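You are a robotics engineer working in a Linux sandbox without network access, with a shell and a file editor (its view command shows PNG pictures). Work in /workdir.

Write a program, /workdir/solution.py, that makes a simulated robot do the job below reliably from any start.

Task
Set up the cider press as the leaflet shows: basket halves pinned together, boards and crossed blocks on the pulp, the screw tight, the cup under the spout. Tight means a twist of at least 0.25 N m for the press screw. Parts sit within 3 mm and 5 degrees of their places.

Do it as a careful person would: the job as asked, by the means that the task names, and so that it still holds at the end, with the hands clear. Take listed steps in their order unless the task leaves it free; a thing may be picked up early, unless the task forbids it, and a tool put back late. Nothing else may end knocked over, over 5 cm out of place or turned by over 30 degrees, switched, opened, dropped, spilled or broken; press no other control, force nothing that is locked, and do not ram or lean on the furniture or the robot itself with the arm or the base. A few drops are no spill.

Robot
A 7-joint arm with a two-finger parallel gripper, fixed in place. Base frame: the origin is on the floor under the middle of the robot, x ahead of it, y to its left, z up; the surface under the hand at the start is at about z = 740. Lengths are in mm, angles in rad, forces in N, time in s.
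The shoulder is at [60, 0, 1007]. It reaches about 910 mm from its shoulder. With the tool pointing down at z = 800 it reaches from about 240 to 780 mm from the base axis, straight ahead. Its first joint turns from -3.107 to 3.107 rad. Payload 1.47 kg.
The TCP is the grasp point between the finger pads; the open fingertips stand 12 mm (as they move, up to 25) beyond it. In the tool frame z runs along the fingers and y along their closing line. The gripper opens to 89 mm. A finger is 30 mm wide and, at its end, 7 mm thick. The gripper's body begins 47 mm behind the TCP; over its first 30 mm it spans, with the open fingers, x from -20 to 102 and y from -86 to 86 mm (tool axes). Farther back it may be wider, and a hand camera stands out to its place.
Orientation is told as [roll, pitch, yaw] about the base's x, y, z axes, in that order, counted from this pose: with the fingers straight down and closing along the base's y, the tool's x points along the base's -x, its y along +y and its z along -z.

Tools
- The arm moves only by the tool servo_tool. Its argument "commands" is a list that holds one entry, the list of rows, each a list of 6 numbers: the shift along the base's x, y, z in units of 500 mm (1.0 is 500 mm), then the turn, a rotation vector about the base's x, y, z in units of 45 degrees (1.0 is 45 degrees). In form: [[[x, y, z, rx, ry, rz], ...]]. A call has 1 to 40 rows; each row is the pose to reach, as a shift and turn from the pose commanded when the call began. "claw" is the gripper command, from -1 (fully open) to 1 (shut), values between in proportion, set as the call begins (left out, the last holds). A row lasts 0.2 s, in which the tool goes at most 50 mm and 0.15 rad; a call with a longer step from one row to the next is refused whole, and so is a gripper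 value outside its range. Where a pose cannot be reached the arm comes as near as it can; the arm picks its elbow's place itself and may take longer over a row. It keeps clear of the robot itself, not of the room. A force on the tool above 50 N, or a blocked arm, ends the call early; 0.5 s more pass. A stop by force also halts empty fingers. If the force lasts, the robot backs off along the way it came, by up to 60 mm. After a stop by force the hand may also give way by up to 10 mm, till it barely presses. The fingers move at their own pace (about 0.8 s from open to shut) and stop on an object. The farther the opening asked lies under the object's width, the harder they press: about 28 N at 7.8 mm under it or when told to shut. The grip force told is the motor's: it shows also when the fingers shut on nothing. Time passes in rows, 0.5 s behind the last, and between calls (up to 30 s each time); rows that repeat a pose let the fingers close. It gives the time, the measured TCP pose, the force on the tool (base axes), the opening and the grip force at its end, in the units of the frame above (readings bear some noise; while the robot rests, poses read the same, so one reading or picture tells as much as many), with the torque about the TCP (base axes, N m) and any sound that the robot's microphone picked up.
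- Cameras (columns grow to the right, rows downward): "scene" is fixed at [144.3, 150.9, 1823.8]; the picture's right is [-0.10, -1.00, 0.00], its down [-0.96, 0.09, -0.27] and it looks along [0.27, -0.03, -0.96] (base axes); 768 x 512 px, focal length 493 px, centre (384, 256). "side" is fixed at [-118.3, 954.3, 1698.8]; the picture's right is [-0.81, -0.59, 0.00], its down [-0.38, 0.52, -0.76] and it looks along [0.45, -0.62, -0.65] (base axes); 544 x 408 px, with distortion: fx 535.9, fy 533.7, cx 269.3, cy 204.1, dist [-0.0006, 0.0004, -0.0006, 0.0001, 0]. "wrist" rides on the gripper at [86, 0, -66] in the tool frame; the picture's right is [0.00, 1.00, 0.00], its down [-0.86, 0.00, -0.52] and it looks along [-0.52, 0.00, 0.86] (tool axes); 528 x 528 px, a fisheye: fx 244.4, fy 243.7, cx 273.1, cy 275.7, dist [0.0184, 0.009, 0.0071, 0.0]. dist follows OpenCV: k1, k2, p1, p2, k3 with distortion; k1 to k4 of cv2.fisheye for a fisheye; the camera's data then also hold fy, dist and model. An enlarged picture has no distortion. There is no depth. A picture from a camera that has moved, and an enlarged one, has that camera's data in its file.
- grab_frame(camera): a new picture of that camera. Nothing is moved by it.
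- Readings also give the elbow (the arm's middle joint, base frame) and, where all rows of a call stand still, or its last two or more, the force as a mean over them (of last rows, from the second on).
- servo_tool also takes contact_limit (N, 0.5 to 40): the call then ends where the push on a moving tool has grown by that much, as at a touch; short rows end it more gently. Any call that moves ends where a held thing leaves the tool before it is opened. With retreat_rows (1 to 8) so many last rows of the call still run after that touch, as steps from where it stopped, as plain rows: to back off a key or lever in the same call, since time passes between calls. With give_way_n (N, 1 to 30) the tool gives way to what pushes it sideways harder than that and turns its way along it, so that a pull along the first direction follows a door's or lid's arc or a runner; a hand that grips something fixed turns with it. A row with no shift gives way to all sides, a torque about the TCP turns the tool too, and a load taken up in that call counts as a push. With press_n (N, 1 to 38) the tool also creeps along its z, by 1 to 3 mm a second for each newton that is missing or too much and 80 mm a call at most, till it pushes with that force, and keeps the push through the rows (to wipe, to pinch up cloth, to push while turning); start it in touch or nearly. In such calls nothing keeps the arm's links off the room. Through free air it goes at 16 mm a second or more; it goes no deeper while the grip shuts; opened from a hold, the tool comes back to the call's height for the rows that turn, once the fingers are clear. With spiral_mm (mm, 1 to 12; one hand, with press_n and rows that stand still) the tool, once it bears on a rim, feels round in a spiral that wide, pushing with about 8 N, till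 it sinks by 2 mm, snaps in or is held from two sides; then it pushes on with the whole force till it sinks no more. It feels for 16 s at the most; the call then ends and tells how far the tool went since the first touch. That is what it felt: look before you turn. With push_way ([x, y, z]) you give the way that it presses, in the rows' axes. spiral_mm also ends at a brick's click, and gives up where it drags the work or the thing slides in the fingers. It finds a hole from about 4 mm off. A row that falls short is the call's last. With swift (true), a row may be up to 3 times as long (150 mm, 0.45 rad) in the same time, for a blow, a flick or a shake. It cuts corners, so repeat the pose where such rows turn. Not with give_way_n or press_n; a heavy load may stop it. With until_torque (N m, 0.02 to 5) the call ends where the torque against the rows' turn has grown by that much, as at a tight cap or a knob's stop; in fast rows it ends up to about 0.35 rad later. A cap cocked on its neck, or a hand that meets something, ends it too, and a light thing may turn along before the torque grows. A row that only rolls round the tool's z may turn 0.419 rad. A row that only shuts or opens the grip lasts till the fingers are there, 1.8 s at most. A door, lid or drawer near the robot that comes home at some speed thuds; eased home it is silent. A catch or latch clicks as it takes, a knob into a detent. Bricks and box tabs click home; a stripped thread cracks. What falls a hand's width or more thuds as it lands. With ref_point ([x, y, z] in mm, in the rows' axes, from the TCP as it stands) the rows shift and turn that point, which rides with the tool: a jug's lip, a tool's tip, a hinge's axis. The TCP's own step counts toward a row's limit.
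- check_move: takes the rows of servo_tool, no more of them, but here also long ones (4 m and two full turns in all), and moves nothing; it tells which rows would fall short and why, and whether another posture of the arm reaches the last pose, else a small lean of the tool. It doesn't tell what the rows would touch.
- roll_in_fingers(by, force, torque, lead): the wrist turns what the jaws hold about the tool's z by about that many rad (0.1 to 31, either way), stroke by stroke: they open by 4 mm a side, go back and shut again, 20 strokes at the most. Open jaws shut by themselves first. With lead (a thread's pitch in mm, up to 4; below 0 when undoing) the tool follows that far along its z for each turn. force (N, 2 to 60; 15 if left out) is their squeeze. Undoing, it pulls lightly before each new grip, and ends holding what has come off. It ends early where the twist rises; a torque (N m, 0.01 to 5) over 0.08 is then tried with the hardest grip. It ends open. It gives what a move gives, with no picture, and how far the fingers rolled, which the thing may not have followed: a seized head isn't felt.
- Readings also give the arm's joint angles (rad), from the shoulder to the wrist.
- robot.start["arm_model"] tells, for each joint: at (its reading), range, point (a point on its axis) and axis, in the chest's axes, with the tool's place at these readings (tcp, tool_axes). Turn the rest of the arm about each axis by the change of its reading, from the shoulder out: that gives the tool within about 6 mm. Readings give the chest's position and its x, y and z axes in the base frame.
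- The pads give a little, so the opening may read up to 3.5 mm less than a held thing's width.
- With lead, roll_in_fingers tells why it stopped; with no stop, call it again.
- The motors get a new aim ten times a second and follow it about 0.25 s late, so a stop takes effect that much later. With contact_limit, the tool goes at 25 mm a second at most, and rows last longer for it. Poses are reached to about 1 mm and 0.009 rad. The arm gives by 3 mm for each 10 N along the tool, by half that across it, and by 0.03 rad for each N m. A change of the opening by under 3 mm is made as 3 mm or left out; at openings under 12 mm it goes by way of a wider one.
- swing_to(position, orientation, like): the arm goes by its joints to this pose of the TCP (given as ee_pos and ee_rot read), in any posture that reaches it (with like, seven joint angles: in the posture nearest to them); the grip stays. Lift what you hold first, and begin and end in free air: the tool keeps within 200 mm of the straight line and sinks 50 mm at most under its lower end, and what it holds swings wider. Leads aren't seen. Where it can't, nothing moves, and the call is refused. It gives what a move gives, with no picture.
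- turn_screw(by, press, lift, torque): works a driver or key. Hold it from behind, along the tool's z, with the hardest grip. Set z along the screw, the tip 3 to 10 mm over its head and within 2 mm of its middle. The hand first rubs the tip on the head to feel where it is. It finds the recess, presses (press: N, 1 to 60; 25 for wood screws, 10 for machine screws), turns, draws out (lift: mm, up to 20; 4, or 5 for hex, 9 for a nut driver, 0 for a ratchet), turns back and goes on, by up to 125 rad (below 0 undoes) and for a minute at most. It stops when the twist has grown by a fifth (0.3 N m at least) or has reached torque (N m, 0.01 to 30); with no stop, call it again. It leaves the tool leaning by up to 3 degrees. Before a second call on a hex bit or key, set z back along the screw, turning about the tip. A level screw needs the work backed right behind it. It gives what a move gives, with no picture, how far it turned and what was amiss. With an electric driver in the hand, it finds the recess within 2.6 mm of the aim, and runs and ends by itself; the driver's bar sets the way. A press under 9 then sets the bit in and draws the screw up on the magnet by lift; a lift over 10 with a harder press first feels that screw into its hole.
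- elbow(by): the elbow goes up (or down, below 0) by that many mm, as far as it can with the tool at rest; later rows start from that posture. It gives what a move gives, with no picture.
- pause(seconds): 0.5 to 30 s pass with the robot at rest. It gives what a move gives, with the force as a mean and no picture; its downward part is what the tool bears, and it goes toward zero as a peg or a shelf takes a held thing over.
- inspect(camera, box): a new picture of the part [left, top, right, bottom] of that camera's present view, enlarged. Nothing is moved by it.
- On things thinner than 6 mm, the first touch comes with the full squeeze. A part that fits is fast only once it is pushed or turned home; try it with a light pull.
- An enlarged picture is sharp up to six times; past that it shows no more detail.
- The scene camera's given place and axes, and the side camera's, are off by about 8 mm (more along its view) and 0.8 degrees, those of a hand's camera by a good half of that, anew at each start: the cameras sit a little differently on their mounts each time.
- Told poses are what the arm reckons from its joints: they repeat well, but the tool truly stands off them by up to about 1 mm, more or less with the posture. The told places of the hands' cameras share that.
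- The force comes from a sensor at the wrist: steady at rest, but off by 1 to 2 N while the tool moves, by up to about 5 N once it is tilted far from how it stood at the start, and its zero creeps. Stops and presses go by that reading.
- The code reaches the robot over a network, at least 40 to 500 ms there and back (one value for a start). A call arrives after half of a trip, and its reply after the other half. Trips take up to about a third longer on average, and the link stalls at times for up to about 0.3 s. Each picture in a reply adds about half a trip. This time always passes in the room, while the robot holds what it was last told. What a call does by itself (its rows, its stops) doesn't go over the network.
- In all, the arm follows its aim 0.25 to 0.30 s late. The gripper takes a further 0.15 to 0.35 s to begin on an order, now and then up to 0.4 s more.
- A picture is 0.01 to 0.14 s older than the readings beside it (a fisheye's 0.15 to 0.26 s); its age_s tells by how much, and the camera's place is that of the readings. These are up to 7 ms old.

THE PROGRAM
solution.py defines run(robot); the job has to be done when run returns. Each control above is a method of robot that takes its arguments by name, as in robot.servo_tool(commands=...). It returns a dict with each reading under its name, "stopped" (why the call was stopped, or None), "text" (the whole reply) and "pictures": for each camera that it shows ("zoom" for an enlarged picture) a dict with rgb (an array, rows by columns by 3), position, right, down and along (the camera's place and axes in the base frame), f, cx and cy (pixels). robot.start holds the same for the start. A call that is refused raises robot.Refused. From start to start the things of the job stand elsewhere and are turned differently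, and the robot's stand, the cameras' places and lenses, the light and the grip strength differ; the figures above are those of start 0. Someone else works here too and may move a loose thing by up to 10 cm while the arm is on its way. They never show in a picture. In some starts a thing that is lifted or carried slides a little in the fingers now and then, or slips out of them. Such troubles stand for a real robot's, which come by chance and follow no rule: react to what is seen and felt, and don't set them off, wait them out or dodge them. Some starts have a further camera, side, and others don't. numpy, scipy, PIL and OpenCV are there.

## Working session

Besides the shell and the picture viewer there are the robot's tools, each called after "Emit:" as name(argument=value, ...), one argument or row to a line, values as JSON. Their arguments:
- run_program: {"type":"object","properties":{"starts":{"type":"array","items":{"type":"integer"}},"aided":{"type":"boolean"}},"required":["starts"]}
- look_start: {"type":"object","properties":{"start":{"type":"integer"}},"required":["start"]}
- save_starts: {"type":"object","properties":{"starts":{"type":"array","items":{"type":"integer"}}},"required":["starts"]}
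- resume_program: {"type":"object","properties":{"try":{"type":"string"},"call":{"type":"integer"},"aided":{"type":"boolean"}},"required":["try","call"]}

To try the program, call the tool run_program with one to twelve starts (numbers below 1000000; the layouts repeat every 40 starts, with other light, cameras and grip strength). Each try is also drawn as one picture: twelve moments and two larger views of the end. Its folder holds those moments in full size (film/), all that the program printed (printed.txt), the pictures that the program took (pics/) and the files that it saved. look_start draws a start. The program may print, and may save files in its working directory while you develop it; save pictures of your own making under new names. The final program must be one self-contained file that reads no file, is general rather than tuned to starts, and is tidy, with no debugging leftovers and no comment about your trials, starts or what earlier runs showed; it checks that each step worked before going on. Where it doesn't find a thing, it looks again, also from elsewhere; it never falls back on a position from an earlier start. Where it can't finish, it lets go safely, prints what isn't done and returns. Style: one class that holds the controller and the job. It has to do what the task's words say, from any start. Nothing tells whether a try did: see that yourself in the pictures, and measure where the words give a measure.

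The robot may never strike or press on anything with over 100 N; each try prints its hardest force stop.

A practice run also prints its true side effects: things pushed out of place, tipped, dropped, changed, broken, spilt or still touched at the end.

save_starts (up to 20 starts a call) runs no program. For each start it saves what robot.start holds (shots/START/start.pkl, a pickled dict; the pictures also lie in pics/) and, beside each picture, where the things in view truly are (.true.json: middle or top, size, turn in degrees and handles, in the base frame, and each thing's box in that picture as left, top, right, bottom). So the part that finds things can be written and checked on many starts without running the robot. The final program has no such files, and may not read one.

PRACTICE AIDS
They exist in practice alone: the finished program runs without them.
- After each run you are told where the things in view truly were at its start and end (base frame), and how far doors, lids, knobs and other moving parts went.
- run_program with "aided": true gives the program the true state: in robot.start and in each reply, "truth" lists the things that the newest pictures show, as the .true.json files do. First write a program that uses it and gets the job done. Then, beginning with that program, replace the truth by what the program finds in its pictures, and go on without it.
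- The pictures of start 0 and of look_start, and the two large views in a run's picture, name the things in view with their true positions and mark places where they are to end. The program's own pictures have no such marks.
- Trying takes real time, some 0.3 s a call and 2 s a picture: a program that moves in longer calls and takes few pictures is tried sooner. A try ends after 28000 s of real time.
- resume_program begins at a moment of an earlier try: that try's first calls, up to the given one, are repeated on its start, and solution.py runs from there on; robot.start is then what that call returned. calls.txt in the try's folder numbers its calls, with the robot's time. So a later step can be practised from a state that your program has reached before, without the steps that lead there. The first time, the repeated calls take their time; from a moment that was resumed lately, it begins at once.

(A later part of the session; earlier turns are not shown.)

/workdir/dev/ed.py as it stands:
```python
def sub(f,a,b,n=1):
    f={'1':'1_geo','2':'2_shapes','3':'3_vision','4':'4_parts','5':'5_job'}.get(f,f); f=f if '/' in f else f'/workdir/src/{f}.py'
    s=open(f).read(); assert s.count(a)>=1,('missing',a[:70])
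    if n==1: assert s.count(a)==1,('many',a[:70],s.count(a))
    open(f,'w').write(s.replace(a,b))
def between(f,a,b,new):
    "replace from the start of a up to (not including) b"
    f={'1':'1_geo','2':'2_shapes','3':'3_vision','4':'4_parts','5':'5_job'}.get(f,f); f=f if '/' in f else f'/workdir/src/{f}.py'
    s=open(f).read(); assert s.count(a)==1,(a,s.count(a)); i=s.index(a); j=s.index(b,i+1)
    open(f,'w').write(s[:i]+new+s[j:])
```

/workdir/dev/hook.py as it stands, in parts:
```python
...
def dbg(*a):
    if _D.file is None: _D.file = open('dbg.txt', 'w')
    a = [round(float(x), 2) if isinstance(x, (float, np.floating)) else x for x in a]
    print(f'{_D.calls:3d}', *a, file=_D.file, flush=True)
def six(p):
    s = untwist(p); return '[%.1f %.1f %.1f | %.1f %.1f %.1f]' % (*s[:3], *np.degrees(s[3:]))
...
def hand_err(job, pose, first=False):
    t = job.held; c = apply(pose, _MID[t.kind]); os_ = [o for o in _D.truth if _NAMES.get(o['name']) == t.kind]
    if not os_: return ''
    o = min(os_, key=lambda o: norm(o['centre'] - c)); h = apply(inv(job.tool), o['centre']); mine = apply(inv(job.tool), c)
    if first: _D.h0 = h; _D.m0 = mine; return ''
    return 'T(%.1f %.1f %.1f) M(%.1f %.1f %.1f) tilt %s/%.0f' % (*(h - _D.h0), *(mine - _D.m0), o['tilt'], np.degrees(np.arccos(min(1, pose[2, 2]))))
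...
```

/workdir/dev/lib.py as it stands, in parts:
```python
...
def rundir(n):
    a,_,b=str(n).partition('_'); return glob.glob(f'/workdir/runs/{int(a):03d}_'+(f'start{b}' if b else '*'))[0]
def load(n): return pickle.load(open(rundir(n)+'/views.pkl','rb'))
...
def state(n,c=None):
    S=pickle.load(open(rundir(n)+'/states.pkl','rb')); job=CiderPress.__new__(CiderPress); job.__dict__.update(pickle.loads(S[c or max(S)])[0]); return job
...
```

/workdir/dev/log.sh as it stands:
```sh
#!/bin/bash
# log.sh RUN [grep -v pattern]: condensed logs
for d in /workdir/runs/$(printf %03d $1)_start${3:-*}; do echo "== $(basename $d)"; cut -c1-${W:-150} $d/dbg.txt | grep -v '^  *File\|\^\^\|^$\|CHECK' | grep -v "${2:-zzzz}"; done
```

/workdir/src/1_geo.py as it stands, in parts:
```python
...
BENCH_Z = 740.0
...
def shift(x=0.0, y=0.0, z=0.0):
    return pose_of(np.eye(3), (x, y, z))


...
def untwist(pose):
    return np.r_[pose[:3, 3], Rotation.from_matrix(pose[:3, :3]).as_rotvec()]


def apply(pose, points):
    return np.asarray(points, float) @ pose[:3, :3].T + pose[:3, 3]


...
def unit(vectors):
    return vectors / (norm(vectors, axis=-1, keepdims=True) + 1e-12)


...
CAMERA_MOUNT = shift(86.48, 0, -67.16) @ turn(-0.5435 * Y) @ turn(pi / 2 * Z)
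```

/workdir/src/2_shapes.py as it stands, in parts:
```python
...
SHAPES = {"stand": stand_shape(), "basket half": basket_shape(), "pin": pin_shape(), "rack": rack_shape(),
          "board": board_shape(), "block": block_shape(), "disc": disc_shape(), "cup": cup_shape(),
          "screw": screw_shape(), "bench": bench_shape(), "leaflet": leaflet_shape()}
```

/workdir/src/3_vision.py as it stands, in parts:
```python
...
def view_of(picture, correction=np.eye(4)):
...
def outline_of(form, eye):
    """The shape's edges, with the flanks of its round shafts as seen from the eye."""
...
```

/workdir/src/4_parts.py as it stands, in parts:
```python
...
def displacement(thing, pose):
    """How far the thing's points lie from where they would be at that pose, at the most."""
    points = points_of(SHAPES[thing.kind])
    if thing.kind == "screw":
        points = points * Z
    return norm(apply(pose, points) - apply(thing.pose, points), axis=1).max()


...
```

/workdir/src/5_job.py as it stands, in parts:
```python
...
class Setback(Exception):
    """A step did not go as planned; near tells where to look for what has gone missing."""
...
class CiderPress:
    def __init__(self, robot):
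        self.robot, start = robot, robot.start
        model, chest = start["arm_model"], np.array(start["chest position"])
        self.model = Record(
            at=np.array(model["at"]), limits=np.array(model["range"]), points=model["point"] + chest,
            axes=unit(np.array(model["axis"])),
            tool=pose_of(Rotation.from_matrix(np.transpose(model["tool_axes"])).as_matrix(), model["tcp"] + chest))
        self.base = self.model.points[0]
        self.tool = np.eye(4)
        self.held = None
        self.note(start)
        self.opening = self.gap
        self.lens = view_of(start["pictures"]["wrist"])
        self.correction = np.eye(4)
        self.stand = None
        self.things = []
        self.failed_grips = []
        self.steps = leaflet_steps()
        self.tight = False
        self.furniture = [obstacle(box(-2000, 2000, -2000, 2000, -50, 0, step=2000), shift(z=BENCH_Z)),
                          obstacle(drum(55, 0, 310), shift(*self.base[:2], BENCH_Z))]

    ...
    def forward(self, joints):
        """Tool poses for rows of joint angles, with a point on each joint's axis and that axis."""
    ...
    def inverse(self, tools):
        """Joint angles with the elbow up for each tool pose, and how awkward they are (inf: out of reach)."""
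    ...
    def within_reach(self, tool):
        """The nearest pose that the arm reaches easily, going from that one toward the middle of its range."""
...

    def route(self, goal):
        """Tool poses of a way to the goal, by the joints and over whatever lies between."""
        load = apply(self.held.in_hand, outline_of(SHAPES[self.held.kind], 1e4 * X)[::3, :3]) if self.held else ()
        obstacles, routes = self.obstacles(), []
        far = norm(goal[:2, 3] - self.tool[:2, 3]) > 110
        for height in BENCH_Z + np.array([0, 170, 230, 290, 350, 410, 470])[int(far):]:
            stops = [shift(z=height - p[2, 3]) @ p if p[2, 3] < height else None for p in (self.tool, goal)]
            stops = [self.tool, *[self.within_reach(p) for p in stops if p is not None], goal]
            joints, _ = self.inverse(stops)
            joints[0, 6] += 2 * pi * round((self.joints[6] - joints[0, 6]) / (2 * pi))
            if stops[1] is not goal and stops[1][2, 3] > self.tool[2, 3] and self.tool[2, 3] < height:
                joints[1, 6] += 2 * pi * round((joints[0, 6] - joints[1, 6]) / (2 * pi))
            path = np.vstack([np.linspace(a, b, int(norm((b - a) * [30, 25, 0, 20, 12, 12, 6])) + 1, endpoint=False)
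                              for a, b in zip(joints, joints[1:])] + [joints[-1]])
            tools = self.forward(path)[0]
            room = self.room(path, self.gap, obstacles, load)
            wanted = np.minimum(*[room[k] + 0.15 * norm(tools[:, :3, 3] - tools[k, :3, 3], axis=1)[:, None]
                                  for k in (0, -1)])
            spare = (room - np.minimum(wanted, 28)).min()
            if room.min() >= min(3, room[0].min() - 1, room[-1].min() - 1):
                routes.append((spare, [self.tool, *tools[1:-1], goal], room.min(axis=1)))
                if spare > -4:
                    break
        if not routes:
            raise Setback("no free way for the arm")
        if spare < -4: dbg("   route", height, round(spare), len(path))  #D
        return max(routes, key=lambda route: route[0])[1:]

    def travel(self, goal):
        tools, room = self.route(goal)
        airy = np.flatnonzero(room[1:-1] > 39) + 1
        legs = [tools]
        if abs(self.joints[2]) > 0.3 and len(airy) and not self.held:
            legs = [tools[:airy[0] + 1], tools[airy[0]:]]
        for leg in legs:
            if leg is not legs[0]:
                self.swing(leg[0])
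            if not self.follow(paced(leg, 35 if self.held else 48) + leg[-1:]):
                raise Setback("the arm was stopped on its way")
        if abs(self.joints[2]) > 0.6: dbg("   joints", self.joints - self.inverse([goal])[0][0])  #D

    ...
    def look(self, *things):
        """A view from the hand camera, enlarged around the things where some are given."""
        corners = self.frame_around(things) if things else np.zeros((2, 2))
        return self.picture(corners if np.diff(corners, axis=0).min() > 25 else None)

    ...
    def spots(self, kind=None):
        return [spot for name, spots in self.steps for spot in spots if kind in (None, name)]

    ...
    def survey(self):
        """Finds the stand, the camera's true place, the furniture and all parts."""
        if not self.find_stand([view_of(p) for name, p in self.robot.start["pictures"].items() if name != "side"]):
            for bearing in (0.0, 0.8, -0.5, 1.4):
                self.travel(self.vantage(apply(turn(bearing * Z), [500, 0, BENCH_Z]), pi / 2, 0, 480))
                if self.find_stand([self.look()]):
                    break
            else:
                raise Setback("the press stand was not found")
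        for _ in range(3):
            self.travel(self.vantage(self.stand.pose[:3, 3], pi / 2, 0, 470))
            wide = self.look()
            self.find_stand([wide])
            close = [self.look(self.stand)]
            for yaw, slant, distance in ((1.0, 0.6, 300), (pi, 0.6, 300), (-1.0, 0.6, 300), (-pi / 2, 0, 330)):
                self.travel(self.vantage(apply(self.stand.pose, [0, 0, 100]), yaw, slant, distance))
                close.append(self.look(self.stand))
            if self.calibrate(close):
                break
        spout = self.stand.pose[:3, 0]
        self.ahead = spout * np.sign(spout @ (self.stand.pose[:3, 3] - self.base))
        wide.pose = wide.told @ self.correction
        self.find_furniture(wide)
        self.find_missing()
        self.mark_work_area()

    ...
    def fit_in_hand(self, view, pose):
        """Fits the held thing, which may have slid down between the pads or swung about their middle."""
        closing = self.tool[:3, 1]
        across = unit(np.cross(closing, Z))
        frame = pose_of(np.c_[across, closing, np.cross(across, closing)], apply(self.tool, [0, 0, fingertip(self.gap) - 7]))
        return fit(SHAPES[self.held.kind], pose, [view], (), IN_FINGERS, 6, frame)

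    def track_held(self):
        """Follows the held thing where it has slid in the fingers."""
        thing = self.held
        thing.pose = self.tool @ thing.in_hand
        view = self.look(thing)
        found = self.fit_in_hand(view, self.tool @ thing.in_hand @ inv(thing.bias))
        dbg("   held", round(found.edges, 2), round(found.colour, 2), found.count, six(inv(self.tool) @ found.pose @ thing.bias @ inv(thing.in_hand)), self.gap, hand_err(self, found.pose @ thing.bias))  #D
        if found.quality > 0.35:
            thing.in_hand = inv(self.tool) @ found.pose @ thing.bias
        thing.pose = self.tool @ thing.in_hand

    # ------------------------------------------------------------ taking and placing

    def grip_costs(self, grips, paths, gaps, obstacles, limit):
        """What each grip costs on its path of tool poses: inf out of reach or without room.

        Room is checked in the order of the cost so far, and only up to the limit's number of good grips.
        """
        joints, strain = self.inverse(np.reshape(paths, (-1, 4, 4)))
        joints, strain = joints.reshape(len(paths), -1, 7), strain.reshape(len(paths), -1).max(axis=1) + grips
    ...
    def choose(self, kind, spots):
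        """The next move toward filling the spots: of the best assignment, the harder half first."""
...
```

```bash
cd /workdir; W=170 dev/log.sh 21 'zzzz' 0 | sed -n '1,200p' | awk '$1>=100 && $1<=275'
```

```text
101    track pin 1.0 1.0 103 [0.1 -0.0 0.0 | 0.0 -0.0 0.0]
104    track pin 1.0 1.0 122 [0.4 -0.5 -0.0 | 0.0 -0.0 0.9]
104    bias 12.0 [-1.0 0.1 -0.6 | 0.2 2.9 -0.0] E(-1.8 -0.5 -0.0) z40.0 
107    held 0.99 1.0 135 [-1.1 -0.0 -0.1 | 0.0 2.9 -0.1] 12.0 T(0.1 -0.8 -0.6) M(0.9 -0.1 -0.4) tilt 1/3
108    press 0.73 212 [-0.3 -0.1 -0.0 | 0.0 -0.0 -0.1]
110    held 0.99 1.0 135 [-1.0 0.0 -0.2 | -0.1 2.7 0.1] 12.0 T(0.4 -0.9 0.4) M(1.8 -0.0 -0.8) tilt 3/3
111    half 0.82 0.86 143 [-0.08 -0.25  0.  ]
111    half 0.87 0.76 139 [-0.05 -0.22  0.  ]
111    eyes [ -0.56 -11.51   0.  ] [ 0.79 11.59 -0.  ]
113    stop stopped in row 11: the force on the tool changed b of 40 [12.7 -0.6 -8.0 | -0.4 -13.1 0.0] [-0.2 -0.1  1.1]
114    held 0.98 0.83 136 [-0.4 -0.0 -0.0 | 0.0 0.9 -0.1] 12.0 T(-0.0 -0.7 -0.8) M(2.1 -0.0 -0.9) tilt 19/13
114    short 28.7 [-0.2 -0.1  1.1] E(0.1 -1.0 -0.3) z210.7
116    held 1.0 1.0 134 [-0.3 -0.0 0.1 | -0.1 0.7 0.1] 12.0 T(-0.5 -0.8 0.4) M(2.2 -0.0 -0.9) tilt 7/1
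117    half 0.83 0.83 140 [-0.18 -0.14  0.  ]
117    half 0.84 0.78 141 [-0.09  0.02  0.  ]
117    eyes [ -0.1  -11.68   0.  ] [-0.24 11.51 -0.  ]
119    stop stopped in row 11: the force on the tool changed b of 40 [13.3 -0.2 -8.2 | 0.1 -13.1 0.2] [-0.2  0.   1. ]
120    held 0.98 0.49 134 [0.1 -0.0 0.0 | 0.1 -0.3 -0.0] 12.0 T(-0.1 -0.3 -0.5) M(2.1 -0.1 -0.9) tilt 21/14
120    short 28.9 [-0.2  0.   1. ] E(0.4 -0.6 -0.1) z210.9
122    held 1.0 1.0 134 [-0.0 -0.0 -0.0 | -0.1 0.1 0.1] 12.0 T(-0.1 -0.4 -0.6) M(2.1 -0.0 -0.9) tilt 7/0
123    half 0.84 0.87 139 [ 0.13 -0.34  0.  ]
123    half 0.87 0.8 133 [ 0.13 -0.24  0.  ]
123    eyes [  0.18 -11.27   0.  ] [ 0.25 11.83 -0.  ]
125    stop stopped in row 11: the force on the tool changed b of 40 [12.9 -0.7 -6.9 | 0.1 -13.1 0.1] [-0.1  0.   0.2]
126    held 0.99 0.61 134 [0.1 0.0 0.0 | 0.0 -0.3 -0.0] 12.0 T(-0.4 -0.9 -0.3) M(2.0 -0.0 -0.9) tilt 21/14
126    short 27.9 [-0.1  0.   0.2] E(0.6 -1.2 -0.1) z209.9
128    held 0.99 1.0 134 [-0.2 -0.0 0.1 | -0.1 0.4 0.1] 12.0 T(-0.6 -0.6 -0.3) M(2.1 0.0 -0.8) tilt 7/0
129    half 0.86 0.88 140 [ 0.07 -0.04  0.  ]
129    half 0.81 0.78 137 [ 1.64 -0.53  0.  ]
129    eyes [ -0.3  -11.64   0.  ] [ 0.2  13.07 -0.  ]
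131    stop stopped in row 11: the force on the tool changed b of 40 [14.0 -0.4 -8.4 | 0.1 -12.8 -0.0] [-0.3 -0.1  1.1]
132    held 0.97 0.54 134 [0.2 -0.0 0.0 | 0.1 -0.6 -0.0] 12.0 T(-0.7 -0.6 -0.0) M(1.9 -0.0 -0.8) tilt 21/15
132    short 29.0 [-0.3 -0.1  1.1] E(0.9 -1.0 -0.1) z211.0
134    held 1.0 1.0 134 [-0.2 -0.0 0.0 | -0.1 0.5 0.1] 12.0 T(-0.1 -0.9 -0.5) M(2.1 0.0 -0.8) tilt 7/0
135    half 0.89 0.89 137 [-0.17 -0.1   0.  ]
135    half 0.8 0.84 140 [ 1.47 -0.62  0.  ]
135    eyes [  0.08 -12.59   0.  ] [ 0.1 12.2 -0. ]
137    stop stopped in row 11: the force on the tool changed b of 40 [14.0 -1.2 -8.0 | -0.2 -12.4 0.1] [-0.2  0.   0.1]
138    held 0.98 0.67 134 [0.1 0.0 -0.0 | 0.0 -0.4 -0.1] 12.0 T(0.2 -0.3 -0.0) M(1.9 -0.0 -0.8) tilt 21/14
138    short 28.5 [-0.2  0.   0.1] E(0.1 -0.6 0.4) z210.5
140    held 1.0 1.0 134 [-0.1 -0.0 0.1 | -0.1 0.3 0.1] 12.0 T(-0.4 -1.1 -0.1) M(2.1 0.0 -0.7) tilt 7/0
141    half 0.88 0.88 138 [-0.03 -0.23  0.  ]
141    half 0.85 0.85 143 [ 0.57 -0.56  0.  ]
141    eyes [  0.11 -12.24   0.  ] [ 0.02 11.49 -0.  ]
143    stop stopped in row 12: the force on the tool changed b of 40 [13.4 -0.3 -6.1 | -0.1 -13.0 0.3] [-0.4  0.   0.9]
144    held 0.98 0.6 134 [0.1 0.0 -0.0 | 0.0 -0.4 -0.0] 12.0 T(-0.5 -0.5 -0.2) M(1.9 0.0 -0.7) tilt 21/14
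144    short 27.0 [-0.4  0.   0.9] E(0.5 -0.9 -0.1) z208.9
144 SETBACK the pin did not go down into its place
147    held 1.0 1.0 135 [-0.3 -0.0 -0.0 | -0.1 0.8 0.0] 12.0 T(0.3 -0.4 0.3) M(2.2 0.0 -0.8) tilt 7/1
149    held 1.0 1.0 136 [-0.1 -0.0 -0.0 | -0.0 0.3 0.0] 12.0 T(0.4 -0.1 0.6) M(2.2 0.0 -0.8) tilt 7/0
150    stop stopped in row 19: the force on the tool changed b of 33 [-8.5 -0.9 -27.0 | 0.0 0.1 -0.2] [0.  0.1 0.6]
151    held 0.97 1.0 136 [0.2 -0.1 0.2 | -0.0 -0.8 -0.0] 12.0 T(0.1 -0.9 0.1) M(1.9 -0.0 -0.6) tilt 8/1
151    short 27.4 [0.  0.1 0.6] E(0.2 -1.2 0.4) z67.4
153    held 1.0 1.0 135 [-0.2 0.0 -0.1 | -0.1 0.4 0.0] 12.0 T(-0.1 0.2 -0.4) M(2.0 0.0 -0.7) tilt 7/0
154    stop stopped in row 18: the force on the tool changed b of 32 [-7.9 -0.6 -27.0 | -0.2 0.3 -0.2] [-0.3 -0.1  1. ]
155    held 0.98 1.0 135 [0.2 -0.0 0.2 | 0.0 -0.8 -0.1] 12.0 T(0.0 -0.5 0.2) M(1.7 -0.0 -0.4) tilt 7/1
155    short 27.3 [-0.3 -0.1  1. ] E(0.0 -0.8 0.3) z67.3
157    held 1.0 1.0 135 [-0.2 0.0 -0.1 | -0.0 0.5 0.0] 12.0 T(0.5 -0.4 -0.6) M(1.9 0.0 -0.5) tilt 6/1
158    stop stopped in row 19: the force on the tool changed b of 33 [-7.8 -0.8 -26.9 | -0.0 0.2 0.2] [-0.4  0.3  1.9]
159    held 0.99 1.0 135 [0.2 -0.0 0.2 | 0.0 -0.8 -0.1] 12.0 T(0.5 -0.1 0.1) M(1.5 -0.0 -0.3) tilt 7/1
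159    short 27.3 [-0.4  0.3  1.9] E(-0.7 -0.4 0.3) z67.3
161    held 1.0 1.0 136 [-0.2 0.0 -0.1 | -0.0 0.6 0.0] 12.0 T(-0.6 -0.2 -0.2) M(1.7 0.0 -0.4) tilt 6/1
162    stop stopped in row 19: the force on the tool changed b of 33 [-8.1 -0.5 -26.7 | 0.1 0.1 -0.2] [-0.3  0.2  1.3]
163    held 0.99 1.0 135 [0.2 -0.0 0.2 | 0.0 -0.8 -0.1] 12.0 T(0.4 -0.1 -0.0) M(1.4 -0.0 -0.1) tilt 7/1
163    short 27.0 [-0.3  0.2  1.3] E(-0.8 -0.5 0.0) z67.0
165    held 0.99 1.0 136 [-0.2 0.0 -0.1 | -0.0 0.6 0.1] 12.0 T(0.5 -0.5 -0.2) M(1.6 0.0 -0.3) tilt 6/0
166    stop stopped in row 30: the force on the tool changed b of 32 [-0.5 -0.2 -2.9 | 0.1 0.7 0.1] [-0.2  0.  -0.2]
167    held 0.9 1.0 135 [0.0 -0.0 -0.0 | -0.1 -0.0 0.1] 12.0 T(0.2 -0.2 0.4) M(1.6 0.1 -0.3) tilt 6/1
167    short 2.4 [-0.2  0.  -0.2] E(-0.3 -0.7 0.4) z42.4
169 missing []
169 grip pin [0.0 8.4 44.0 | -15.7 -15.7 -89.0] 22 2.16 to [0.0 83.0 182.0 | 0.0 0.0 90.0] 
174    track pin 0.98 0.81 127 [0.2 -2.4 0.0 | 0.0 -0.0 0.3]
176    track pin 0.96 0.86 113 [-0.3 -0.0 0.0 | 0.0 -0.0 0.0]
179    track pin 0.99 0.94 111 [-0.0 1.0 -0.0 | -0.0 -0.0 0.2]
179    bias 12.0 [-0.3 0.0 -0.2 | 0.1 1.1 0.0] E(-0.6 -0.7 -0.0) z40.0 
182    held 0.95 0.71 133 [-0.4 0.0 -0.1 | -0.0 0.2 0.0] 12.0 T(-0.4 -0.3 -0.2) M(-0.2 0.0 -0.2) tilt 0/0
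183    press 0.71 213 [-0.2 -0.0 0.0 | 0.0 -0.0 -0.1]
185    held 0.99 0.96 133 [-0.2 0.0 0.1 | -0.0 0.1 -0.0] 12.0 T(-0.0 -0.7 0.2) M(-0.4 0.1 -0.0) tilt 0/0
186    half 0.93 0.9 141 [-0.1  -0.22 -0.  ]
186    half 0.88 0.82 128 [ 0.82 -0.64  0.  ]
186    eyes [ -0.59 -11.53   0.  ] [ 1.2  12.47 -0.  ]
191    held 0.89 0.92 135 [-0.3 -0.0 0.2 | -0.1 0.4 0.1] 12.0 T(-0.2 -0.4 0.1) M(-0.4 0.1 0.1) tilt 0/0
191    short 0.1 [-0.9  0.1  3. ] E(-1.1 -1.1 0.1) z182.1
196    press 0.82 338 [-0.3 0.2 0.0 | -0.0 -0.0 -0.0]
196    review basket half 0.85 402 [-0.7 -0.6 -0.0 | -0.0 0.0 0.5] E(-0.7 -0.4 -0.0) z84.0
196    review pin 0.63 130 [0.9 0.7 -0.0 | 0.0 -0.0 1.2] E(-0.4 -2.1 -0.0) z182.0
196 grip pin [0.0 0.0 40.4 | -0.0 -0.0 -90.0] 22 1.53 to [0.0 -83.0 182.0 | 0.0 0.0 90.0] 
201    track pin 0.99 1.0 128 [-0.3 -1.1 -0.0 | 0.0 -0.0 0.5]
203    track pin 1.0 1.0 99 [0.1 0.3 0.0 | 0.0 -0.0 -0.3]
206    track pin 1.0 1.0 105 [0.1 -0.1 0.0 | 0.0 -0.0 -0.5]
206    bias 12.0 [0.3 0.0 0.1 | 0.1 -1.0 -0.0] E(-0.8 -1.0 -0.0) z40.0 
209    held 0.93 1.0 114 [0.4 -0.0 0.8 | 0.0 -2.3 0.0] 12.0 T(0.3 0.5 0.0) M(-1.2 -0.1 0.8) tilt 0/2
210    press 0.85 207 [-0.8 -0.9 0.0 | -0.0 -0.0 0.0]
212    held 0.97 1.0 113 [-0.1 -0.0 0.3 | 0.0 -0.4 -0.0] 12.0 T(-0.5 -0.0 0.1) M(-1.6 -0.1 1.0) tilt 2/1
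213    half 0.81 0.86 135 [0.56 0.07 0.  ]
213    half 0.84 0.71 121 [ 0.45 -0.02 -0.  ]
213    eyes [ -0.59 -11.56   0.  ] [ 1.09 11.17 -0.  ]
215    stop stopped in row 13: the force on the tool changed b of 40 [14.4 0.2 -2.9 | 0.3 -12.8 0.2] [-0.7  0.1  3.2]
216    held 0.99 1.0 113 [-0.8 0.0 -0.3 | -0.1 1.9 0.1] 12.0 T(0.3 0.2 -0.3) M(-1.0 0.0 0.7) tilt 11/12
216    short 27.4 [-0.7  0.1  3.2] E(-2.4 -0.5 -0.6) z209.4
218    held 0.98 1.0 114 [-0.2 -0.0 0.1 | 0.0 0.1 -0.1] 12.0 T(0.2 -0.3 -0.3) M(-1.1 -0.1 0.9) tilt 1/0
219    half 0.82 0.97 134 [ 0.48 -0.05  0.  ]
219    half 0.82 0.79 119 [0.39 0.01 0.  ]
219    eyes [  0.12 -11.47   0.  ] [-0.03 11.34 -0.  ]
224    held 0.92 1.0 117 [-0.6 -0.0 -0.3 | -0.0 1.8 -0.1] 12.0 T(0.3 0.1 0.1) M(-0.5 -0.0 0.6) tilt 1/2
224    short -0.6 [-0.2  0.2  2.2] E(-1.8 -0.6 -0.6) z181.4
229    press 0.78 337 [-0.2 -0.1 0.0 | -0.0 -0.0 -0.1]
229    review basket half 0.84 213 [-0.8 0.2 -0.0 | 0.0 -0.0 -0.5] E(-1.0 -1.2 -0.0) z84.0
229    review basket half 0.87 366 [1.4 0.8 -0.0 | -0.0 0.0 -1.9] E(-0.3 -0.9 -0.0) z84.0
229    review pin 0.66 134 [0.2 0.3 -0.0 | 0.0 0.0 -0.3] E(-0.5 -0.9 -0.0) z182.0
229    review pin 0.65 131 [-1.2 -1.4 -0.0 | 0.0 -0.0 2.2] E(-0.7 -0.8 -0.0) z182.0
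229 grip board [30.0 0.0 38.6 | -0.0 -0.0 -90.0] 24 2.08 to [0.4 0.0 159.0 | 0.0 0.0 0.0] 
236    doubt block 0.73 0.09 126 [-0.4 0.4 -0.0 | 0.0 -0.0 -0.2] E(0.0 -0.4 -0.0) z-0.0
240    track board 0.98 1.0 219 [0.3 0.1 -0.0 | 0.0 -0.0 -0.1]
242    track board 0.07 0.0 202 [-0.7 -6.1 0.0 | -0.0 -0.0 -0.9]
242 SETBACK the board is not where it was
253    doubt block 0.94 0.84 113 [0.5 -0.1 -0.3 | 0.0 0.0 0.2] E(-0.2 -1.0 -0.0) z-0.0
254 missing []
254 grip board [30.0 -5.8 41.7 | 11.8 11.8 -89.4] 24 2.96 to [0.4 0.0 159.0 | 0.0 0.0 0.0] 
260    track board 0.96 1.0 205 [-0.1 0.7 0.0 | 0.0 -0.0 0.2]
262    track board 0.96 1.0 169 [-0.4 0.2 0.0 | -0.0 -0.0 -0.4]
265    track board 0.95 0.88 160 [0.4 0.3 -0.0 | -0.0 -0.0 -0.4]
265    bias 14.1 [0.0 0.1 -0.1 | 0.1 0.0 0.1] E(-1.1 -0.2 -0.0) z-0.0 
267    SLIP at [ 500.   -1. 1024.] gap 0.0
267    TEXT heard: thud, thud
267    stop stopped in row 18: the held thing left the tool; t of 27 [113.9 -57.9 4.0 | 4.6 -6.4 -25.0] [0.  0.1 0.4]
267 SETBACK the board has slipped out
```

```bash
cd /workdir; W=170 dev/log.sh 21 'zzzz' 3 | awk '$1>=300 && $1<=335'; grep -h " held " runs/02[01]*/dbg.txt | wc -l; for d in runs/02[01]*; do echo -n "$d: "; grep -h " held " $d/dbg.txt | sed 's/.*T(\([^)]*\)).*/\1/' | awk '{d=sqrt($1*$1+$2*$2+$3*$3); if (d>2 && (d-l>1.5 || l-d>1.5)) printf "%.0f ", d; l=d}'; echo; done
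```

```text
301    held 0.95 0.99 199 [0.0 -0.0 -0.0 | -0.0 -0.0 0.0] 31.3 T(-0.3 -0.5 0.0) M(0.5 -0.0 -0.7) tilt 1/0
303    held 0.97 1.0 198 [-0.2 -0.0 -0.1 | 0.0 0.7 -0.0] 31.3 T(-0.3 -0.0 -0.2) M(0.6 -0.1 -0.8) tilt 0/1
303    short 0.6 [-0.8  0.  -0.1] E(0.3 1.0 0.6) z225.6
308    press 0.88 264 [-0.1 0.1 0.0 | -0.0 0.0 0.0]
308    review board 0.6 37 [-3.7 -0.0 0.0 | -0.0 -0.0 -1.3] E(-2.2 -3.8 0.0) z159.0
308    review block 0.0 0 [0.0 0.0 0.0 | 0.0 -0.0 -0.0] E(0.6 -0.8 0.0) z185.0
308    review block 0.0 0 [-0.0 0.0 0.0 | -0.0 -0.0 -0.0] E(0.2 -0.1 0.0) z185.0
308    review disc 0.81 165 [0.1 1.0 0.0 | 0.0 0.0 -0.0] E(-0.5 0.4 0.0) z225.0
308 grip screw [-0.0 0.0 124.9 | -0.0 -0.0 -30.0] 68 1.65 to [0.0 0.0 162.0 | 0.0 0.0 0.0] 
313    track screw 0.92 0.93 102 [-0.3 -0.3 0.0 | -0.0 -0.0 -0.0]
315    track screw 0.82 0.93 112 [-0.1 -0.2 0.0 | -0.0 -0.0 0.0]
318    track screw 0.74 0.73 106 [-0.1 -0.4 0.0 | -0.0 -0.0 -0.1]
318    bias 53.9 [-0.1 0.0 0.1 | 0.1 0.1 0.0] E(0.2 -0.5 0.5) z0.0 
320    SLIP at [ 395.  466. 1138.] gap 0.0
320    TEXT heard: thud
320    stop stopped in row 23: the held thing left the tool; t of 31 [45.7 85.0 -7.7 | -0.1 0.3 -25.3] [-0.8  0.2  0.2]
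320 SETBACK the screw has slipped out
332    joints [-0.34  0.11  0.82  0.   -0.54 -0.06  0.21]
557
runs/020_start0: 4 
runs/020_start1: 62 
runs/020_start2: 6 22 15 
runs/020_start3: 2 
runs/020_start4: 3 4 
runs/020_start5: 
runs/020_start6: 8 
runs/020_start8: 
runs/021_start0: 4 267 2 
runs/021_start10: 2 
runs/021_start3: 4 320 
runs/021_start4: 
runs/021_start5: 
runs/021_start6: 3 4 
runs/021_start8: 
runs/021_start9: 
```

```bash
cd /workdir; W=170 dev/log.sh 21 'zzzz' 8 | awk '$1>=325 && $1<=410' | grep -v review; W=170 dev/log.sh 21 'zzzz' 6 | awk '$1>=338 && $1<=420' | grep -v review
```

```text
325    press 0.76 118 [-0.7 -0.5 0.0 | 0.0 0.0 0.1]
327    held 0.96 0.5 199 [0.1 0.1 0.0 | 0.0 -0.1 -0.0] 31.6 T(-0.3 0.1 -0.6) M(0.5 0.1 -0.6) tilt 0/0
329    held 0.94 0.48 199 [-0.3 0.0 0.2 | -0.0 0.5 0.0] 31.6 T(-0.4 0.5 -0.1) M(0.4 0.2 -0.4) tilt 0/0
329    short 0.3 [ 0.1 -0.3  0.2] E(-0.1 0.6 0.3) z225.3
334    press 0.83 262 [0.2 -0.3 0.0 | -0.0 0.0 -0.0]
334 grip screw [-12.6 1.1 74.2 | -113.2 5.0 134.9] 25 5.09 to [161.5 500.0 746.1 | 111.6 -4.9 -136.1] 
337    route 1210.0 -48 53
339    track screw 0.87 0.92 153 [1.3 -0.9 0.0 | -0.9 -0.7 -1.4]
341    track screw 0.88 0.71 144 [-0.8 -0.3 0.0 | -0.2 0.4 -0.2]
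344    track screw 0.92 0.82 125 [-1.7 0.9 0.3 | -0.1 1.0 0.2]
344    bias 11.6 [0.1 -0.0 -0.2 | 0.0 -0.1 0.0] E(0.9 0.5 0.8) z7.1 
345 SETBACK no free way for the arm
348    held 0.93 0.89 125 [0.0 0.0 -0.1 | 0.0 -0.1 0.1] 11.6 T(-0.1 -0.2 0.0) M(0.0 -0.0 -0.1) tilt 79/79
350    held 0.92 0.78 125 [-0.0 0.0 0.1 | -0.0 0.1 -0.0] 11.6 T(0.1 -1.0 -0.0) M(0.0 0.0 -0.0) tilt 79/79
350    short -0.0 [ 0.1 -0.1  0.5] E(0.0 0.9 0.8) z7.1
352 missing []
352 grip screw [-12.6 0.8 69.8 | -136.1 4.2 114.2] 25 5.56 to [161.5 500.0 746.1 | 112.4 -3.5 -137.1] 
357    track screw 0.86 0.86 171 [2.8 1.1 -0.7 | -1.3 -1.5 -9.0]
359    track screw 0.83 0.97 164 [-1.7 -0.5 0.1 | -0.3 0.9 0.1]
362    track screw 0.88 0.89 156 [0.2 -0.5 -0.1 | -0.2 -0.1 -0.0]
362    bias 11.6 [0.1 -0.0 -0.1 | -0.0 -0.1 0.1] E(0.6 0.8 1.1) z5.8 
363 SETBACK no free way for the arm
366    held 0.89 0.75 157 [0.0 -0.0 -0.1 | -0.0 -0.2 0.1] 11.6 T(0.1 0.0 -0.2) M(-0.0 -0.0 -0.2) tilt 79/79
368    held 0.83 0.89 157 [0.0 0.0 0.0 | 0.0 0.1 -0.1] 11.6 T(0.0 0.4 -1.0) M(0.0 0.0 -0.1) tilt 78/78
368    short 0.1 [0.3 0.2 0.1] E(0.7 0.5 0.3) z5.9
370 missing []
370 grip screw [-12.8 -1.3 72.0 | 124.3 6.3 -124.3] 25 5.3 to [161.5 500.0 746.1 | -111.2 -5.6 135.6] 
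375    doubt screw 0.23 0.89 185 [-11.9 6.9 -1.4 | -0.7 5.8 4.3] E(-10.2 0.4 0.1) z5.8
375 SETBACK something has been moved near the screw
382    cand screw [0.82 1.   0.71 0.65 1.  ] 221 E(-0.2 1.1 0.9) z8.1
382 missing []
382 grip screw [-11.5 5.2 69.8 | -21.2 -98.3 -17.8] 25 6.22 to [161.3 500.0 746.1 | 101.3 -21.8 -123.6] 
386    doubt screw 0.94 0.66 213 [2.0 -1.3 1.0 | -0.7 -1.0 -4.0] E(-0.2 1.1 0.9) z8.1
388    track screw 0.96 0.69 194 [-0.4 0.5 -0.0 | 0.2 0.3 0.2]
390    track screw 0.89 0.71 170 [-0.2 0.3 0.4 | 0.2 -0.0 -0.6]
393    track screw 0.91 1.0 102 [-0.6 0.8 -1.1 | 0.4 0.5 -0.4]
393    bias 11.6 [0.1 0.0 -0.1 | -0.0 -0.0 -0.0] E(0.4 0.7 1.5) z7.4 
394 SETBACK no free way for the arm
397    held 0.83 1.0 106 [0.0 -0.0 0.1 | -0.0 -0.1 -0.2] 11.6 T(-0.1 -0.1 -0.6) M(-0.0 -0.1 0.1) tilt 79/80
399    held 0.85 1.0 105 [-0.1 0.1 -0.0 | 0.1 0.0 0.2] 11.6 T(-0.1 0.5 0.1) M(-0.1 0.0 0.1) tilt 79/80
399    short -0.0 [-0.3 -0.3  1.9] E(-0.0 0.8 1.6) z7.4
401 missing []
401 grip screw [-11.9 4.2 69.8 | -17.0 -98.9 -14.3] 25 7.23 to [161.4 500.0 746.1 | 104.0 -17.9 -126.8] 
406    doubt screw 0.26 0.64 209 [20.4 -9.8 6.6 | -3.9 -11.1 0.7] E(5.0 -0.2 1.5) z7.4
406 SETBACK something has been moved near the screw
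341    doubt screw 0.84 0.9 206 [1.4 0.8 0.1 | 0.1 -0.7 -2.5] E(0.2 1.5 0.6) z6.6
343    track screw 0.88 0.75 157 [0.0 0.4 -0.6 | 0.2 0.1 -0.4]
345    track screw 0.85 0.67 151 [1.0 0.2 0.0 | 0.3 -0.5 -0.2]
348    track screw 0.72 0.5 100 [1.3 0.6 0.3 | 0.3 -0.7 1.0]
348    bias 11.6 [0.1 0.0 0.1 | 0.0 -0.3 -0.1] E(-0.1 0.6 -1.2) z3.1 
349 SETBACK no free way for the arm
352    held 0.66 0.5 96 [-0.1 -0.0 0.1 | -0.0 -0.1 0.1] 11.6 T(0.3 -0.5 0.5) M(-0.1 -0.0 0.1) tilt 79/77
354    held 0.77 0.5 101 [-0.0 -0.0 -0.2 | 0.0 0.6 -0.0] 11.6 T(0.2 0.1 0.0) M(0.0 -0.1 -0.2) tilt 79/77
354    short 0.6 [0.4 0.1 0.6] E(-0.3 0.7 -0.9) z3.7
356 missing []
356 grip screw [-12.1 0.6 76.4 | -101.8 2.7 145.4] 25 5.56 to [423.5 276.5 746.1 | -89.1 39.7 111.1] 
357 SETBACK no free way for the arm
358 missing []
358 grip screw [-12.6 0.7 74.2 | -2.1 -80.0 -2.5] 25 6.32 to [423.5 276.5 746.1 | -89.1 39.7 111.1] 
362    doubt screw 0.77 0.9 206 [-2.4 -3.3 -0.3 | 1.3 1.0 11.8] E(-1.2 -3.4 -0.2) z3.1
364    track screw 0.85 1.0 157 [-0.3 1.8 -0.3 | 0.9 0.3 0.1]
366    track screw 0.85 0.83 149 [1.3 -0.2 -0.3 | 0.0 -0.6 -0.1]
369    track screw 0.79 0.55 96 [2.0 -0.7 0.6 | -0.6 -0.9 -0.5]
369    bias 11.6 [0.3 0.0 0.4 | 0.0 -1.4 0.1] E(-0.2 0.3 -0.7) z2.6 
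370    route 1210.0 -41 98
373    held 0.86 0.5 97 [0.1 0.0 0.3 | -0.0 -0.5 -0.0] 11.6 T(-0.3 0.2 -0.3) M(-0.0 -0.0 0.3) tilt 80/78
375    held 0.79 0.5 96 [0.1 -0.0 0.2 | 0.0 -0.7 -0.1] 11.6 T(-0.3 0.1 0.3) M(-0.1 -0.0 0.7) tilt 81/78
376    stop stopped in row 9: the force on the tool changed by of 9 [0.0 0.0 -1.1 | -0.0 -0.1 -0.1] [ 0.4 -0.3  0.1]
377    held 0.74 0.5 94 [0.0 -0.0 0.1 | 0.0 -0.2 -0.1] 11.6 T(-1.1 -0.2 -0.1) M(-0.2 -0.0 0.8) tilt 82/79
377    short 0.1 [ 0.4 -0.3  0.1] E(0.7 -0.4 -1.6) z6.2
380    track screw 0.65 0.5 128 [1.5 -2.8 -2.2 | 0.1 -0.9 10.0]
380 grip screw [-7.4 1.7 120.9 | -5.7 -49.8 -12.2] 63 1.8 to [0.0 0.0 162.0 | 0.0 0.0 0.0] 
387    doubt screw 0.8 0.61 178 [-0.1 1.6 -0.7 | 1.1 0.0 -1.8] E(0.4 0.5 -1.0) z4.1
389    track screw 0.7 0.75 173 [-1.0 0.3 -0.5 | 0.4 0.5 0.0]
391    track screw 0.81 0.87 158 [-0.1 0.2 0.0 | -0.0 0.1 -0.8]
394    track screw 0.81 0.65 176 [-2.7 0.5 -0.4 | 0.4 1.4 2.2]
394    bias 52.0 [0.0 0.0 -0.0 | 0.0 0.1 0.0] E(1.5 -1.1 1.6) z8.1 
397    held 0.78 0.62 174 [0.0 -0.1 0.1 | -0.2 -0.2 0.3] 52.0 T(2.2 0.1 -1.6) M(-0.1 0.3 0.2) tilt 1/0
398    press 0.72 30 [0.2 -1.6 0.0 | -0.0 -0.0 0.1]
400    held 0.78 0.62 174 [-0.0 -0.0 0.0 | 0.1 0.0 -0.1] 52.0 T(1.9 0.3 -0.8) M(-0.1 0.1 0.2) tilt 1/0
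402    stop stopped in row 6: the force on the tool changed by of 6 [1.4 0.0 0.5 | -0.1 -0.0 -0.2] [-0.4  0.1  0.2]
403    held 0.69 0.54 174 [-0.3 0.0 -0.1 | 0.1 0.1 -0.1] 52.0 T(3.1 -0.6 -1.7) M(-0.3 0.0 -0.0) tilt 0/0
403    short -1.4 [-0.4  0.1  0.2] E(-0.7 1.4 0.1) z160.6
410    press 0.79 260 [0.6 -0.0 0.0 | -0.0 -0.0 -0.1]
413    screw 0.8 [-0.4 0.2 160.6 | 0.0 -0.0 59.9] E(-0.5 0.4 0.1) z160.6
415    roll None 18.33 [587.1, 40.6, 1019.9]
416    roll the twist at the wrist rose to the torque asked for 7.17 [587.2, 41.0, 1017.1]
418    screw 0.85 [-0.4 0.0 148.7 | -0.0 -0.0 34.4] E(-0.5 0.6 0.2) z148.7
```

View /workdir/runs/021_start8/film.png

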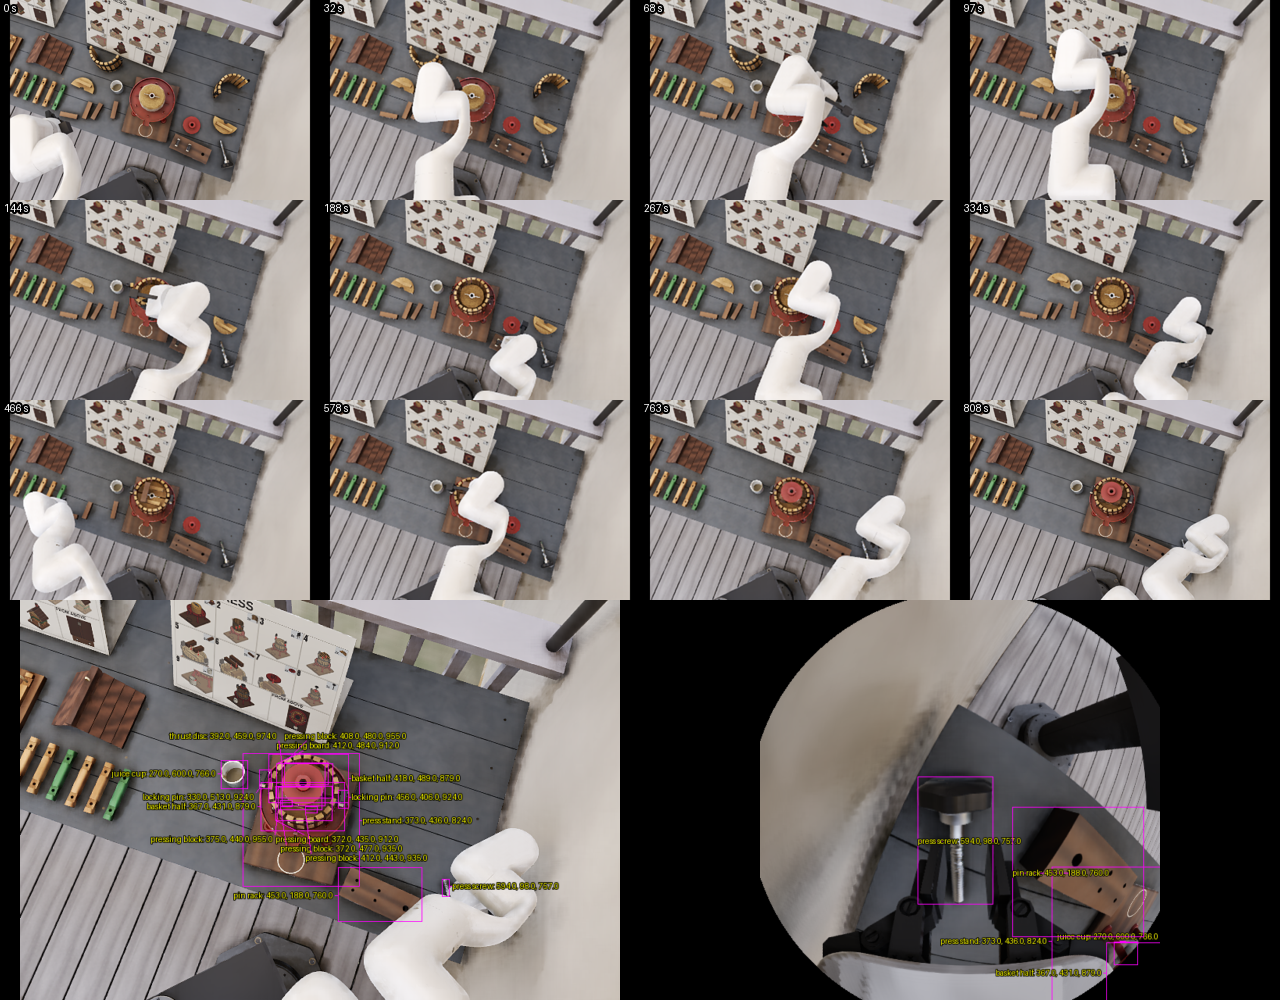

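```bash
cd /workdir/runs/021_start5; ls; ls pics | wc -l; ls pics | sed 's/^[0-9]*_//' | sort | uniq -c; head -12 calls.txt | cut -c1-150; awk '{print $2,$3}' calls.txt | sed 's/[0-9.]*//g' | sort | uniq -c | sort -rn | head; du -sh /workdir/runs; df -h /workdir | tail -1; free -m | head -2
```

```text
calls.txt
dbg.txt
film
film.png
lookouts.pkl
pics
printed.txt
solution.py
states.pkl
views.pkl
306
      1 scene.json
      1 scene.png
      1 side.json
      1 side.png
     31 wrist.json
     31 wrist.png
    120 zoom.json
    120 zoom.png
1 3.4 s servo_tool
2 5.7 s swing_to
3 14.5 s servo_tool
4 17.2 s servo_tool
5 17.5 s grab_frame
6 18.8 s inspect
7 21.7 s servo_tool
8 22.0 s inspect
9 27.7 s servo_tool
10 27.9 s inspect
11 29.2 s servo_tool
12 30.6 s swing_to
    386  s
4.3G	/workdir/runs
/dev/vda        252G  5.9G   76G   8% /
               total        used        free      shared  buff/cache   available
Mem:            3984         315        3222          13         683        3669
```

```bash
cd /workdir; export OMP_NUM_THREADS=1; cat > /tmp/e.py <<'EOF1'
import sys; sys.path.insert(0,'/workdir/dev'); from lib import *
import collections
R=collections.defaultdict(list); byrun=collections.defaultdict(list)
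for s in (0,3,4,5,6,8,9,10):
    D=load(f'21_{s}'); was=False
    for a,d in zip(D,D[1:]):
        held=[t for t in d['things'] if t[2]]
        if held and not any(t[2] for t in a['things']) and a['gap']<60:
            k=held[0][0]; v=view_of({**a['picture'],'rgb':np.zeros((8,8,3),np.uint8)}); tool=v.told@inv(CAMERA_MOUNT)
            v2=view_of({**d['picture'],'rgb':np.zeros((8,8,3),np.uint8)}); tool2=v2.told@inv(CAMERA_MOUNT)
            pose=tool@inv(tool2)@held[0][1]; c=apply(pose,MID[k]); os_=[o for o in a['truth'] if NAMES.get(o['name'])==k]
            if not os_: continue
            e=min([c-o['centre'] for o in os_],key=norm)
            x=unit(tool[:3,0]*[1,1,0]); y=np.cross(x,Z)
            if norm(e)<6: R[k].append([e@x,e@y]); byrun[s].append([e@x,e@y,e[0],e[1]])
    print(s,D[5]['picture'].get('f'),cv2.imdecode(D[5]['rgb'],1).shape,untwist(D[-1]['correction'])[:3],np.mean(byrun[s],0),np.std(byrun[s],0))
for k,v in R.items(): print(k,len(v),np.mean(v,0),np.std(v,0))
EOF1
python3 /tmp/e.py
```

```text
0 558.0 (528, 528, 3) [ 3.06  0.22 -6.43] [-0.58  0.58 -0.51 -0.72] [0.69 0.42 0.64 0.36]
3 547.7 (528, 528, 3) [-1.76 -2.07  6.47] [-0.38 -0.   -0.01 -0.52] [0.58 0.58 0.59 0.45]
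4 528.7 (528, 528, 3) [ 3.36 -3.14 -5.67] [ 0.01  0.21 -0.16 -0.51] [0.72 0.49 0.58 0.43]
5 593.6 (528, 528, 3) [ 0.22  0.59 -1.8 ] [-0.21 -0.05 -0.01  0.11] [0.95 0.52 1.04 0.35]
6 597.0 (528, 528, 3) [-0.71  2.64 -0.56] [ 0.52 -0.31 -0.24  0.46] [0.82 0.41 0.63 0.73]
8 593.6 (528, 528, 3) [ 0.51 -3.07  6.62] [-0.29 -0.12 -0.02  0.3 ] [0.52 0.42 0.51 0.44]
9 583.3 (528, 528, 3) [ 1.25  3.   -0.28] [0.53 0.27 0.54 0.13] [0.47 0.52 0.57 0.47]
10 560.2 (528, 528, 3) [2.18 0.36 1.02] [-1.01  0.73  0.23 -1.19] [0.47 0.46 0.61 0.38]
basket half 16 [0.02 0.16] [0.56 0.77]
pin 17 [-0.8   0.22] [1.01 0.57]
board 18 [-0.06  0.13] [0.69 0.5 ]
block 28 [-0.09  0.15] [0.66 0.51]
disc 8 [0.38 0.06] [0.84 0.67]
screw 12 [-0.18 -0.06] [0.94 0.51]
cup 7 [0.37 0.12] [0.77 0.48]
```

```bash
cd /workdir/dev; python3 - <<'EOF1'
from ed import *
between('5','    def route(self, goal):','    def travel(self, goal):','''    def stops_above(self, tool, height, inward):
        """The poses by which the tool rises to that height, and then moves that far in from the walls."""
        stops = [tool]
        if tool[2, 3] < height:
            stops.append(self.within_reach(shift(z=height - tool[2, 3]) @ tool))
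        if inward:
            way = (self.open_air - stops[-1][:3, 3]) * [1, 1, 0]
            stops.append(self.within_reach(shift(*unit(way) * min(inward, norm(way))) @ stops[-1]))
        return stops

    def route(self, goal):
        """Tool poses of a way to the goal, by the joints and over whatever lies between."""
        load = apply(self.held.in_hand, outline_of(SHAPES[self.held.kind], 1e4 * X)[::3, :3]) if self.held else ()
        obstacles, routes = self.obstacles(), []
        heights = BENCH_Z + np.array([0, 170, 230, 290, 350, 410, 470])[int(norm((goal - self.tool)[:2, 3]) > 110):]
        for height, inward in sorted(product(heights, (0, 120, 300)), key=lambda way: way[0] + 0.9 * way[1]):
            out, back = (self.stops_above(tool, height, inward) for tool in (self.tool, goal))
            joints, _ = self.inverse(out + back[::-1])
            joints[:len(out), 6] = np.unwrap([self.joints[6], *joints[:len(out), 6]])[1:]
            joints[len(out):, 6] = np.unwrap(joints[:len(out) - 1:-1, 6])[::-1]
            if np.abs(joints[1:, 6]).max() > 3.05:
                continue
            path = np.vstack([np.linspace(a, b, int(norm((b - a) * [30, 25, 0, 20, 12, 12, 6])) + 1, endpoint=False)
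                              for a, b in zip(joints, joints[1:])] + [joints[-1]])
            tools = self.forward(path)[0]
            room = self.room(path, self.gap, obstacles, load)
            wanted = np.minimum(*[room[k] + 0.15 * norm(tools[:, :3, 3] - tools[k, :3, 3], axis=1)[:, None]
                                  for k in (0, -1)])
            spare = (room - np.minimum(wanted, 28)).min()
            if room.min() >= min(3, room[0].min() - 1, room[-1].min() - 1):
                routes.append((spare, [self.tool, *tools[1:-1], goal], room.min(axis=1)))
                if spare > -4:
                    break
        if not routes:
            raise Setback("no free way for the arm")
        if spare < -4 or inward: dbg("   route", height, inward, round(max(r[0] for r in routes)), len(path))  #D
        return max(routes, key=lambda route: route[0])[1:]

''')
sub('5','''        self.base = self.model.points[0]
''','''        self.base = self.model.points[0]
        self.open_air = self.base + [380, 150, 0]
''')
sub('5','''        wide.pose = wide.told @ self.correction
''','''        self.open_air = self.stand.pose[:3, 3] - 100 * self.ahead
        wide.pose = wide.told @ self.correction
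''')
between('5','    def track_held(self):','    # ------------------------------------------------------------ taking','''    def track_held(self):
        """Follows the held thing where it has slid in the fingers."""
        thing = self.held
        view = self.look(thing)
        thing.pose = self.tool @ thing.in_hand
        found = self.fit_in_hand(view, thing.pose)
        dbg("   held", round(found.edges, 2), round(found.colour, 2), found.count, six(inv(self.tool) @ found.pose @ thing.bias @ inv(thing.in_hand)), self.gap, hand_err(self, found.pose @ thing.bias))  #D
        if found.quality > 0.35 and displacement(thing, found.pose @ thing.bias) > 1:
            thing.pose = found.pose @ thing.bias
            thing.in_hand = inv(self.tool) @ thing.pose

''')
EOF1
cat > /tmp/r.py <<'EOF1'
import sys; sys.path.insert(0,'/workdir/dev'); from lib import *
for run,call in (('21_8',334),('21_6',None)):
    S=pickle.load(open(rundir(run)+'/states.pkl','rb')); print(sorted(S))
    call=call or max(c for c in S if c<341)
    job=state(run,call); job.open_air=job.stand.pose[:3,3]-100*job.ahead
    plan=job.choose('screw',job.spots('screw')); t=plan.thing
    tool=t.pose@plan.grip.tool; job.gap=plan.grip.opening; t0=time.time()
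    r=job.route(tool@shift(z=-70)); print(len(r[0]),r[1].min(),time.time()-t0)
    job.held=t; t.in_hand=inv(plan.grip.tool); job.tool=shift(z=35)@tool; job.joints=job.inverse([job.tool])[0][0]; job.gap=11
    r=job.route(shift(*plan.ways[0])@plan.target@plan.grip.tool); print(len(r[0]),r[1].min(),time.time()-t0)
EOF1
export OMP_NUM_THREADS=1; python3 /tmp/r.py
```

```text
[39, 62, 85, 114, 141, 163, 188, 213, 236, 263, 286, 311, 334, 352, 370, 382, 401, 413, 433]
   route 1210.0 300 -10 90
36 4.431365966796875 0.9519426822662354Traceback (most recent call last):
  File "/tmp/r.py", line 10, in <module>
    r=job.route(shift(*plan.ways[0])@plan.target@plan.grip.tool); print(len(r[0]),r[1].min(),time.time()-t0)
  File "/workdir/src/5_job.py", line 180, in route
    raise Setback("no free way for the arm")
lib.Setback: no free way for the arm
```

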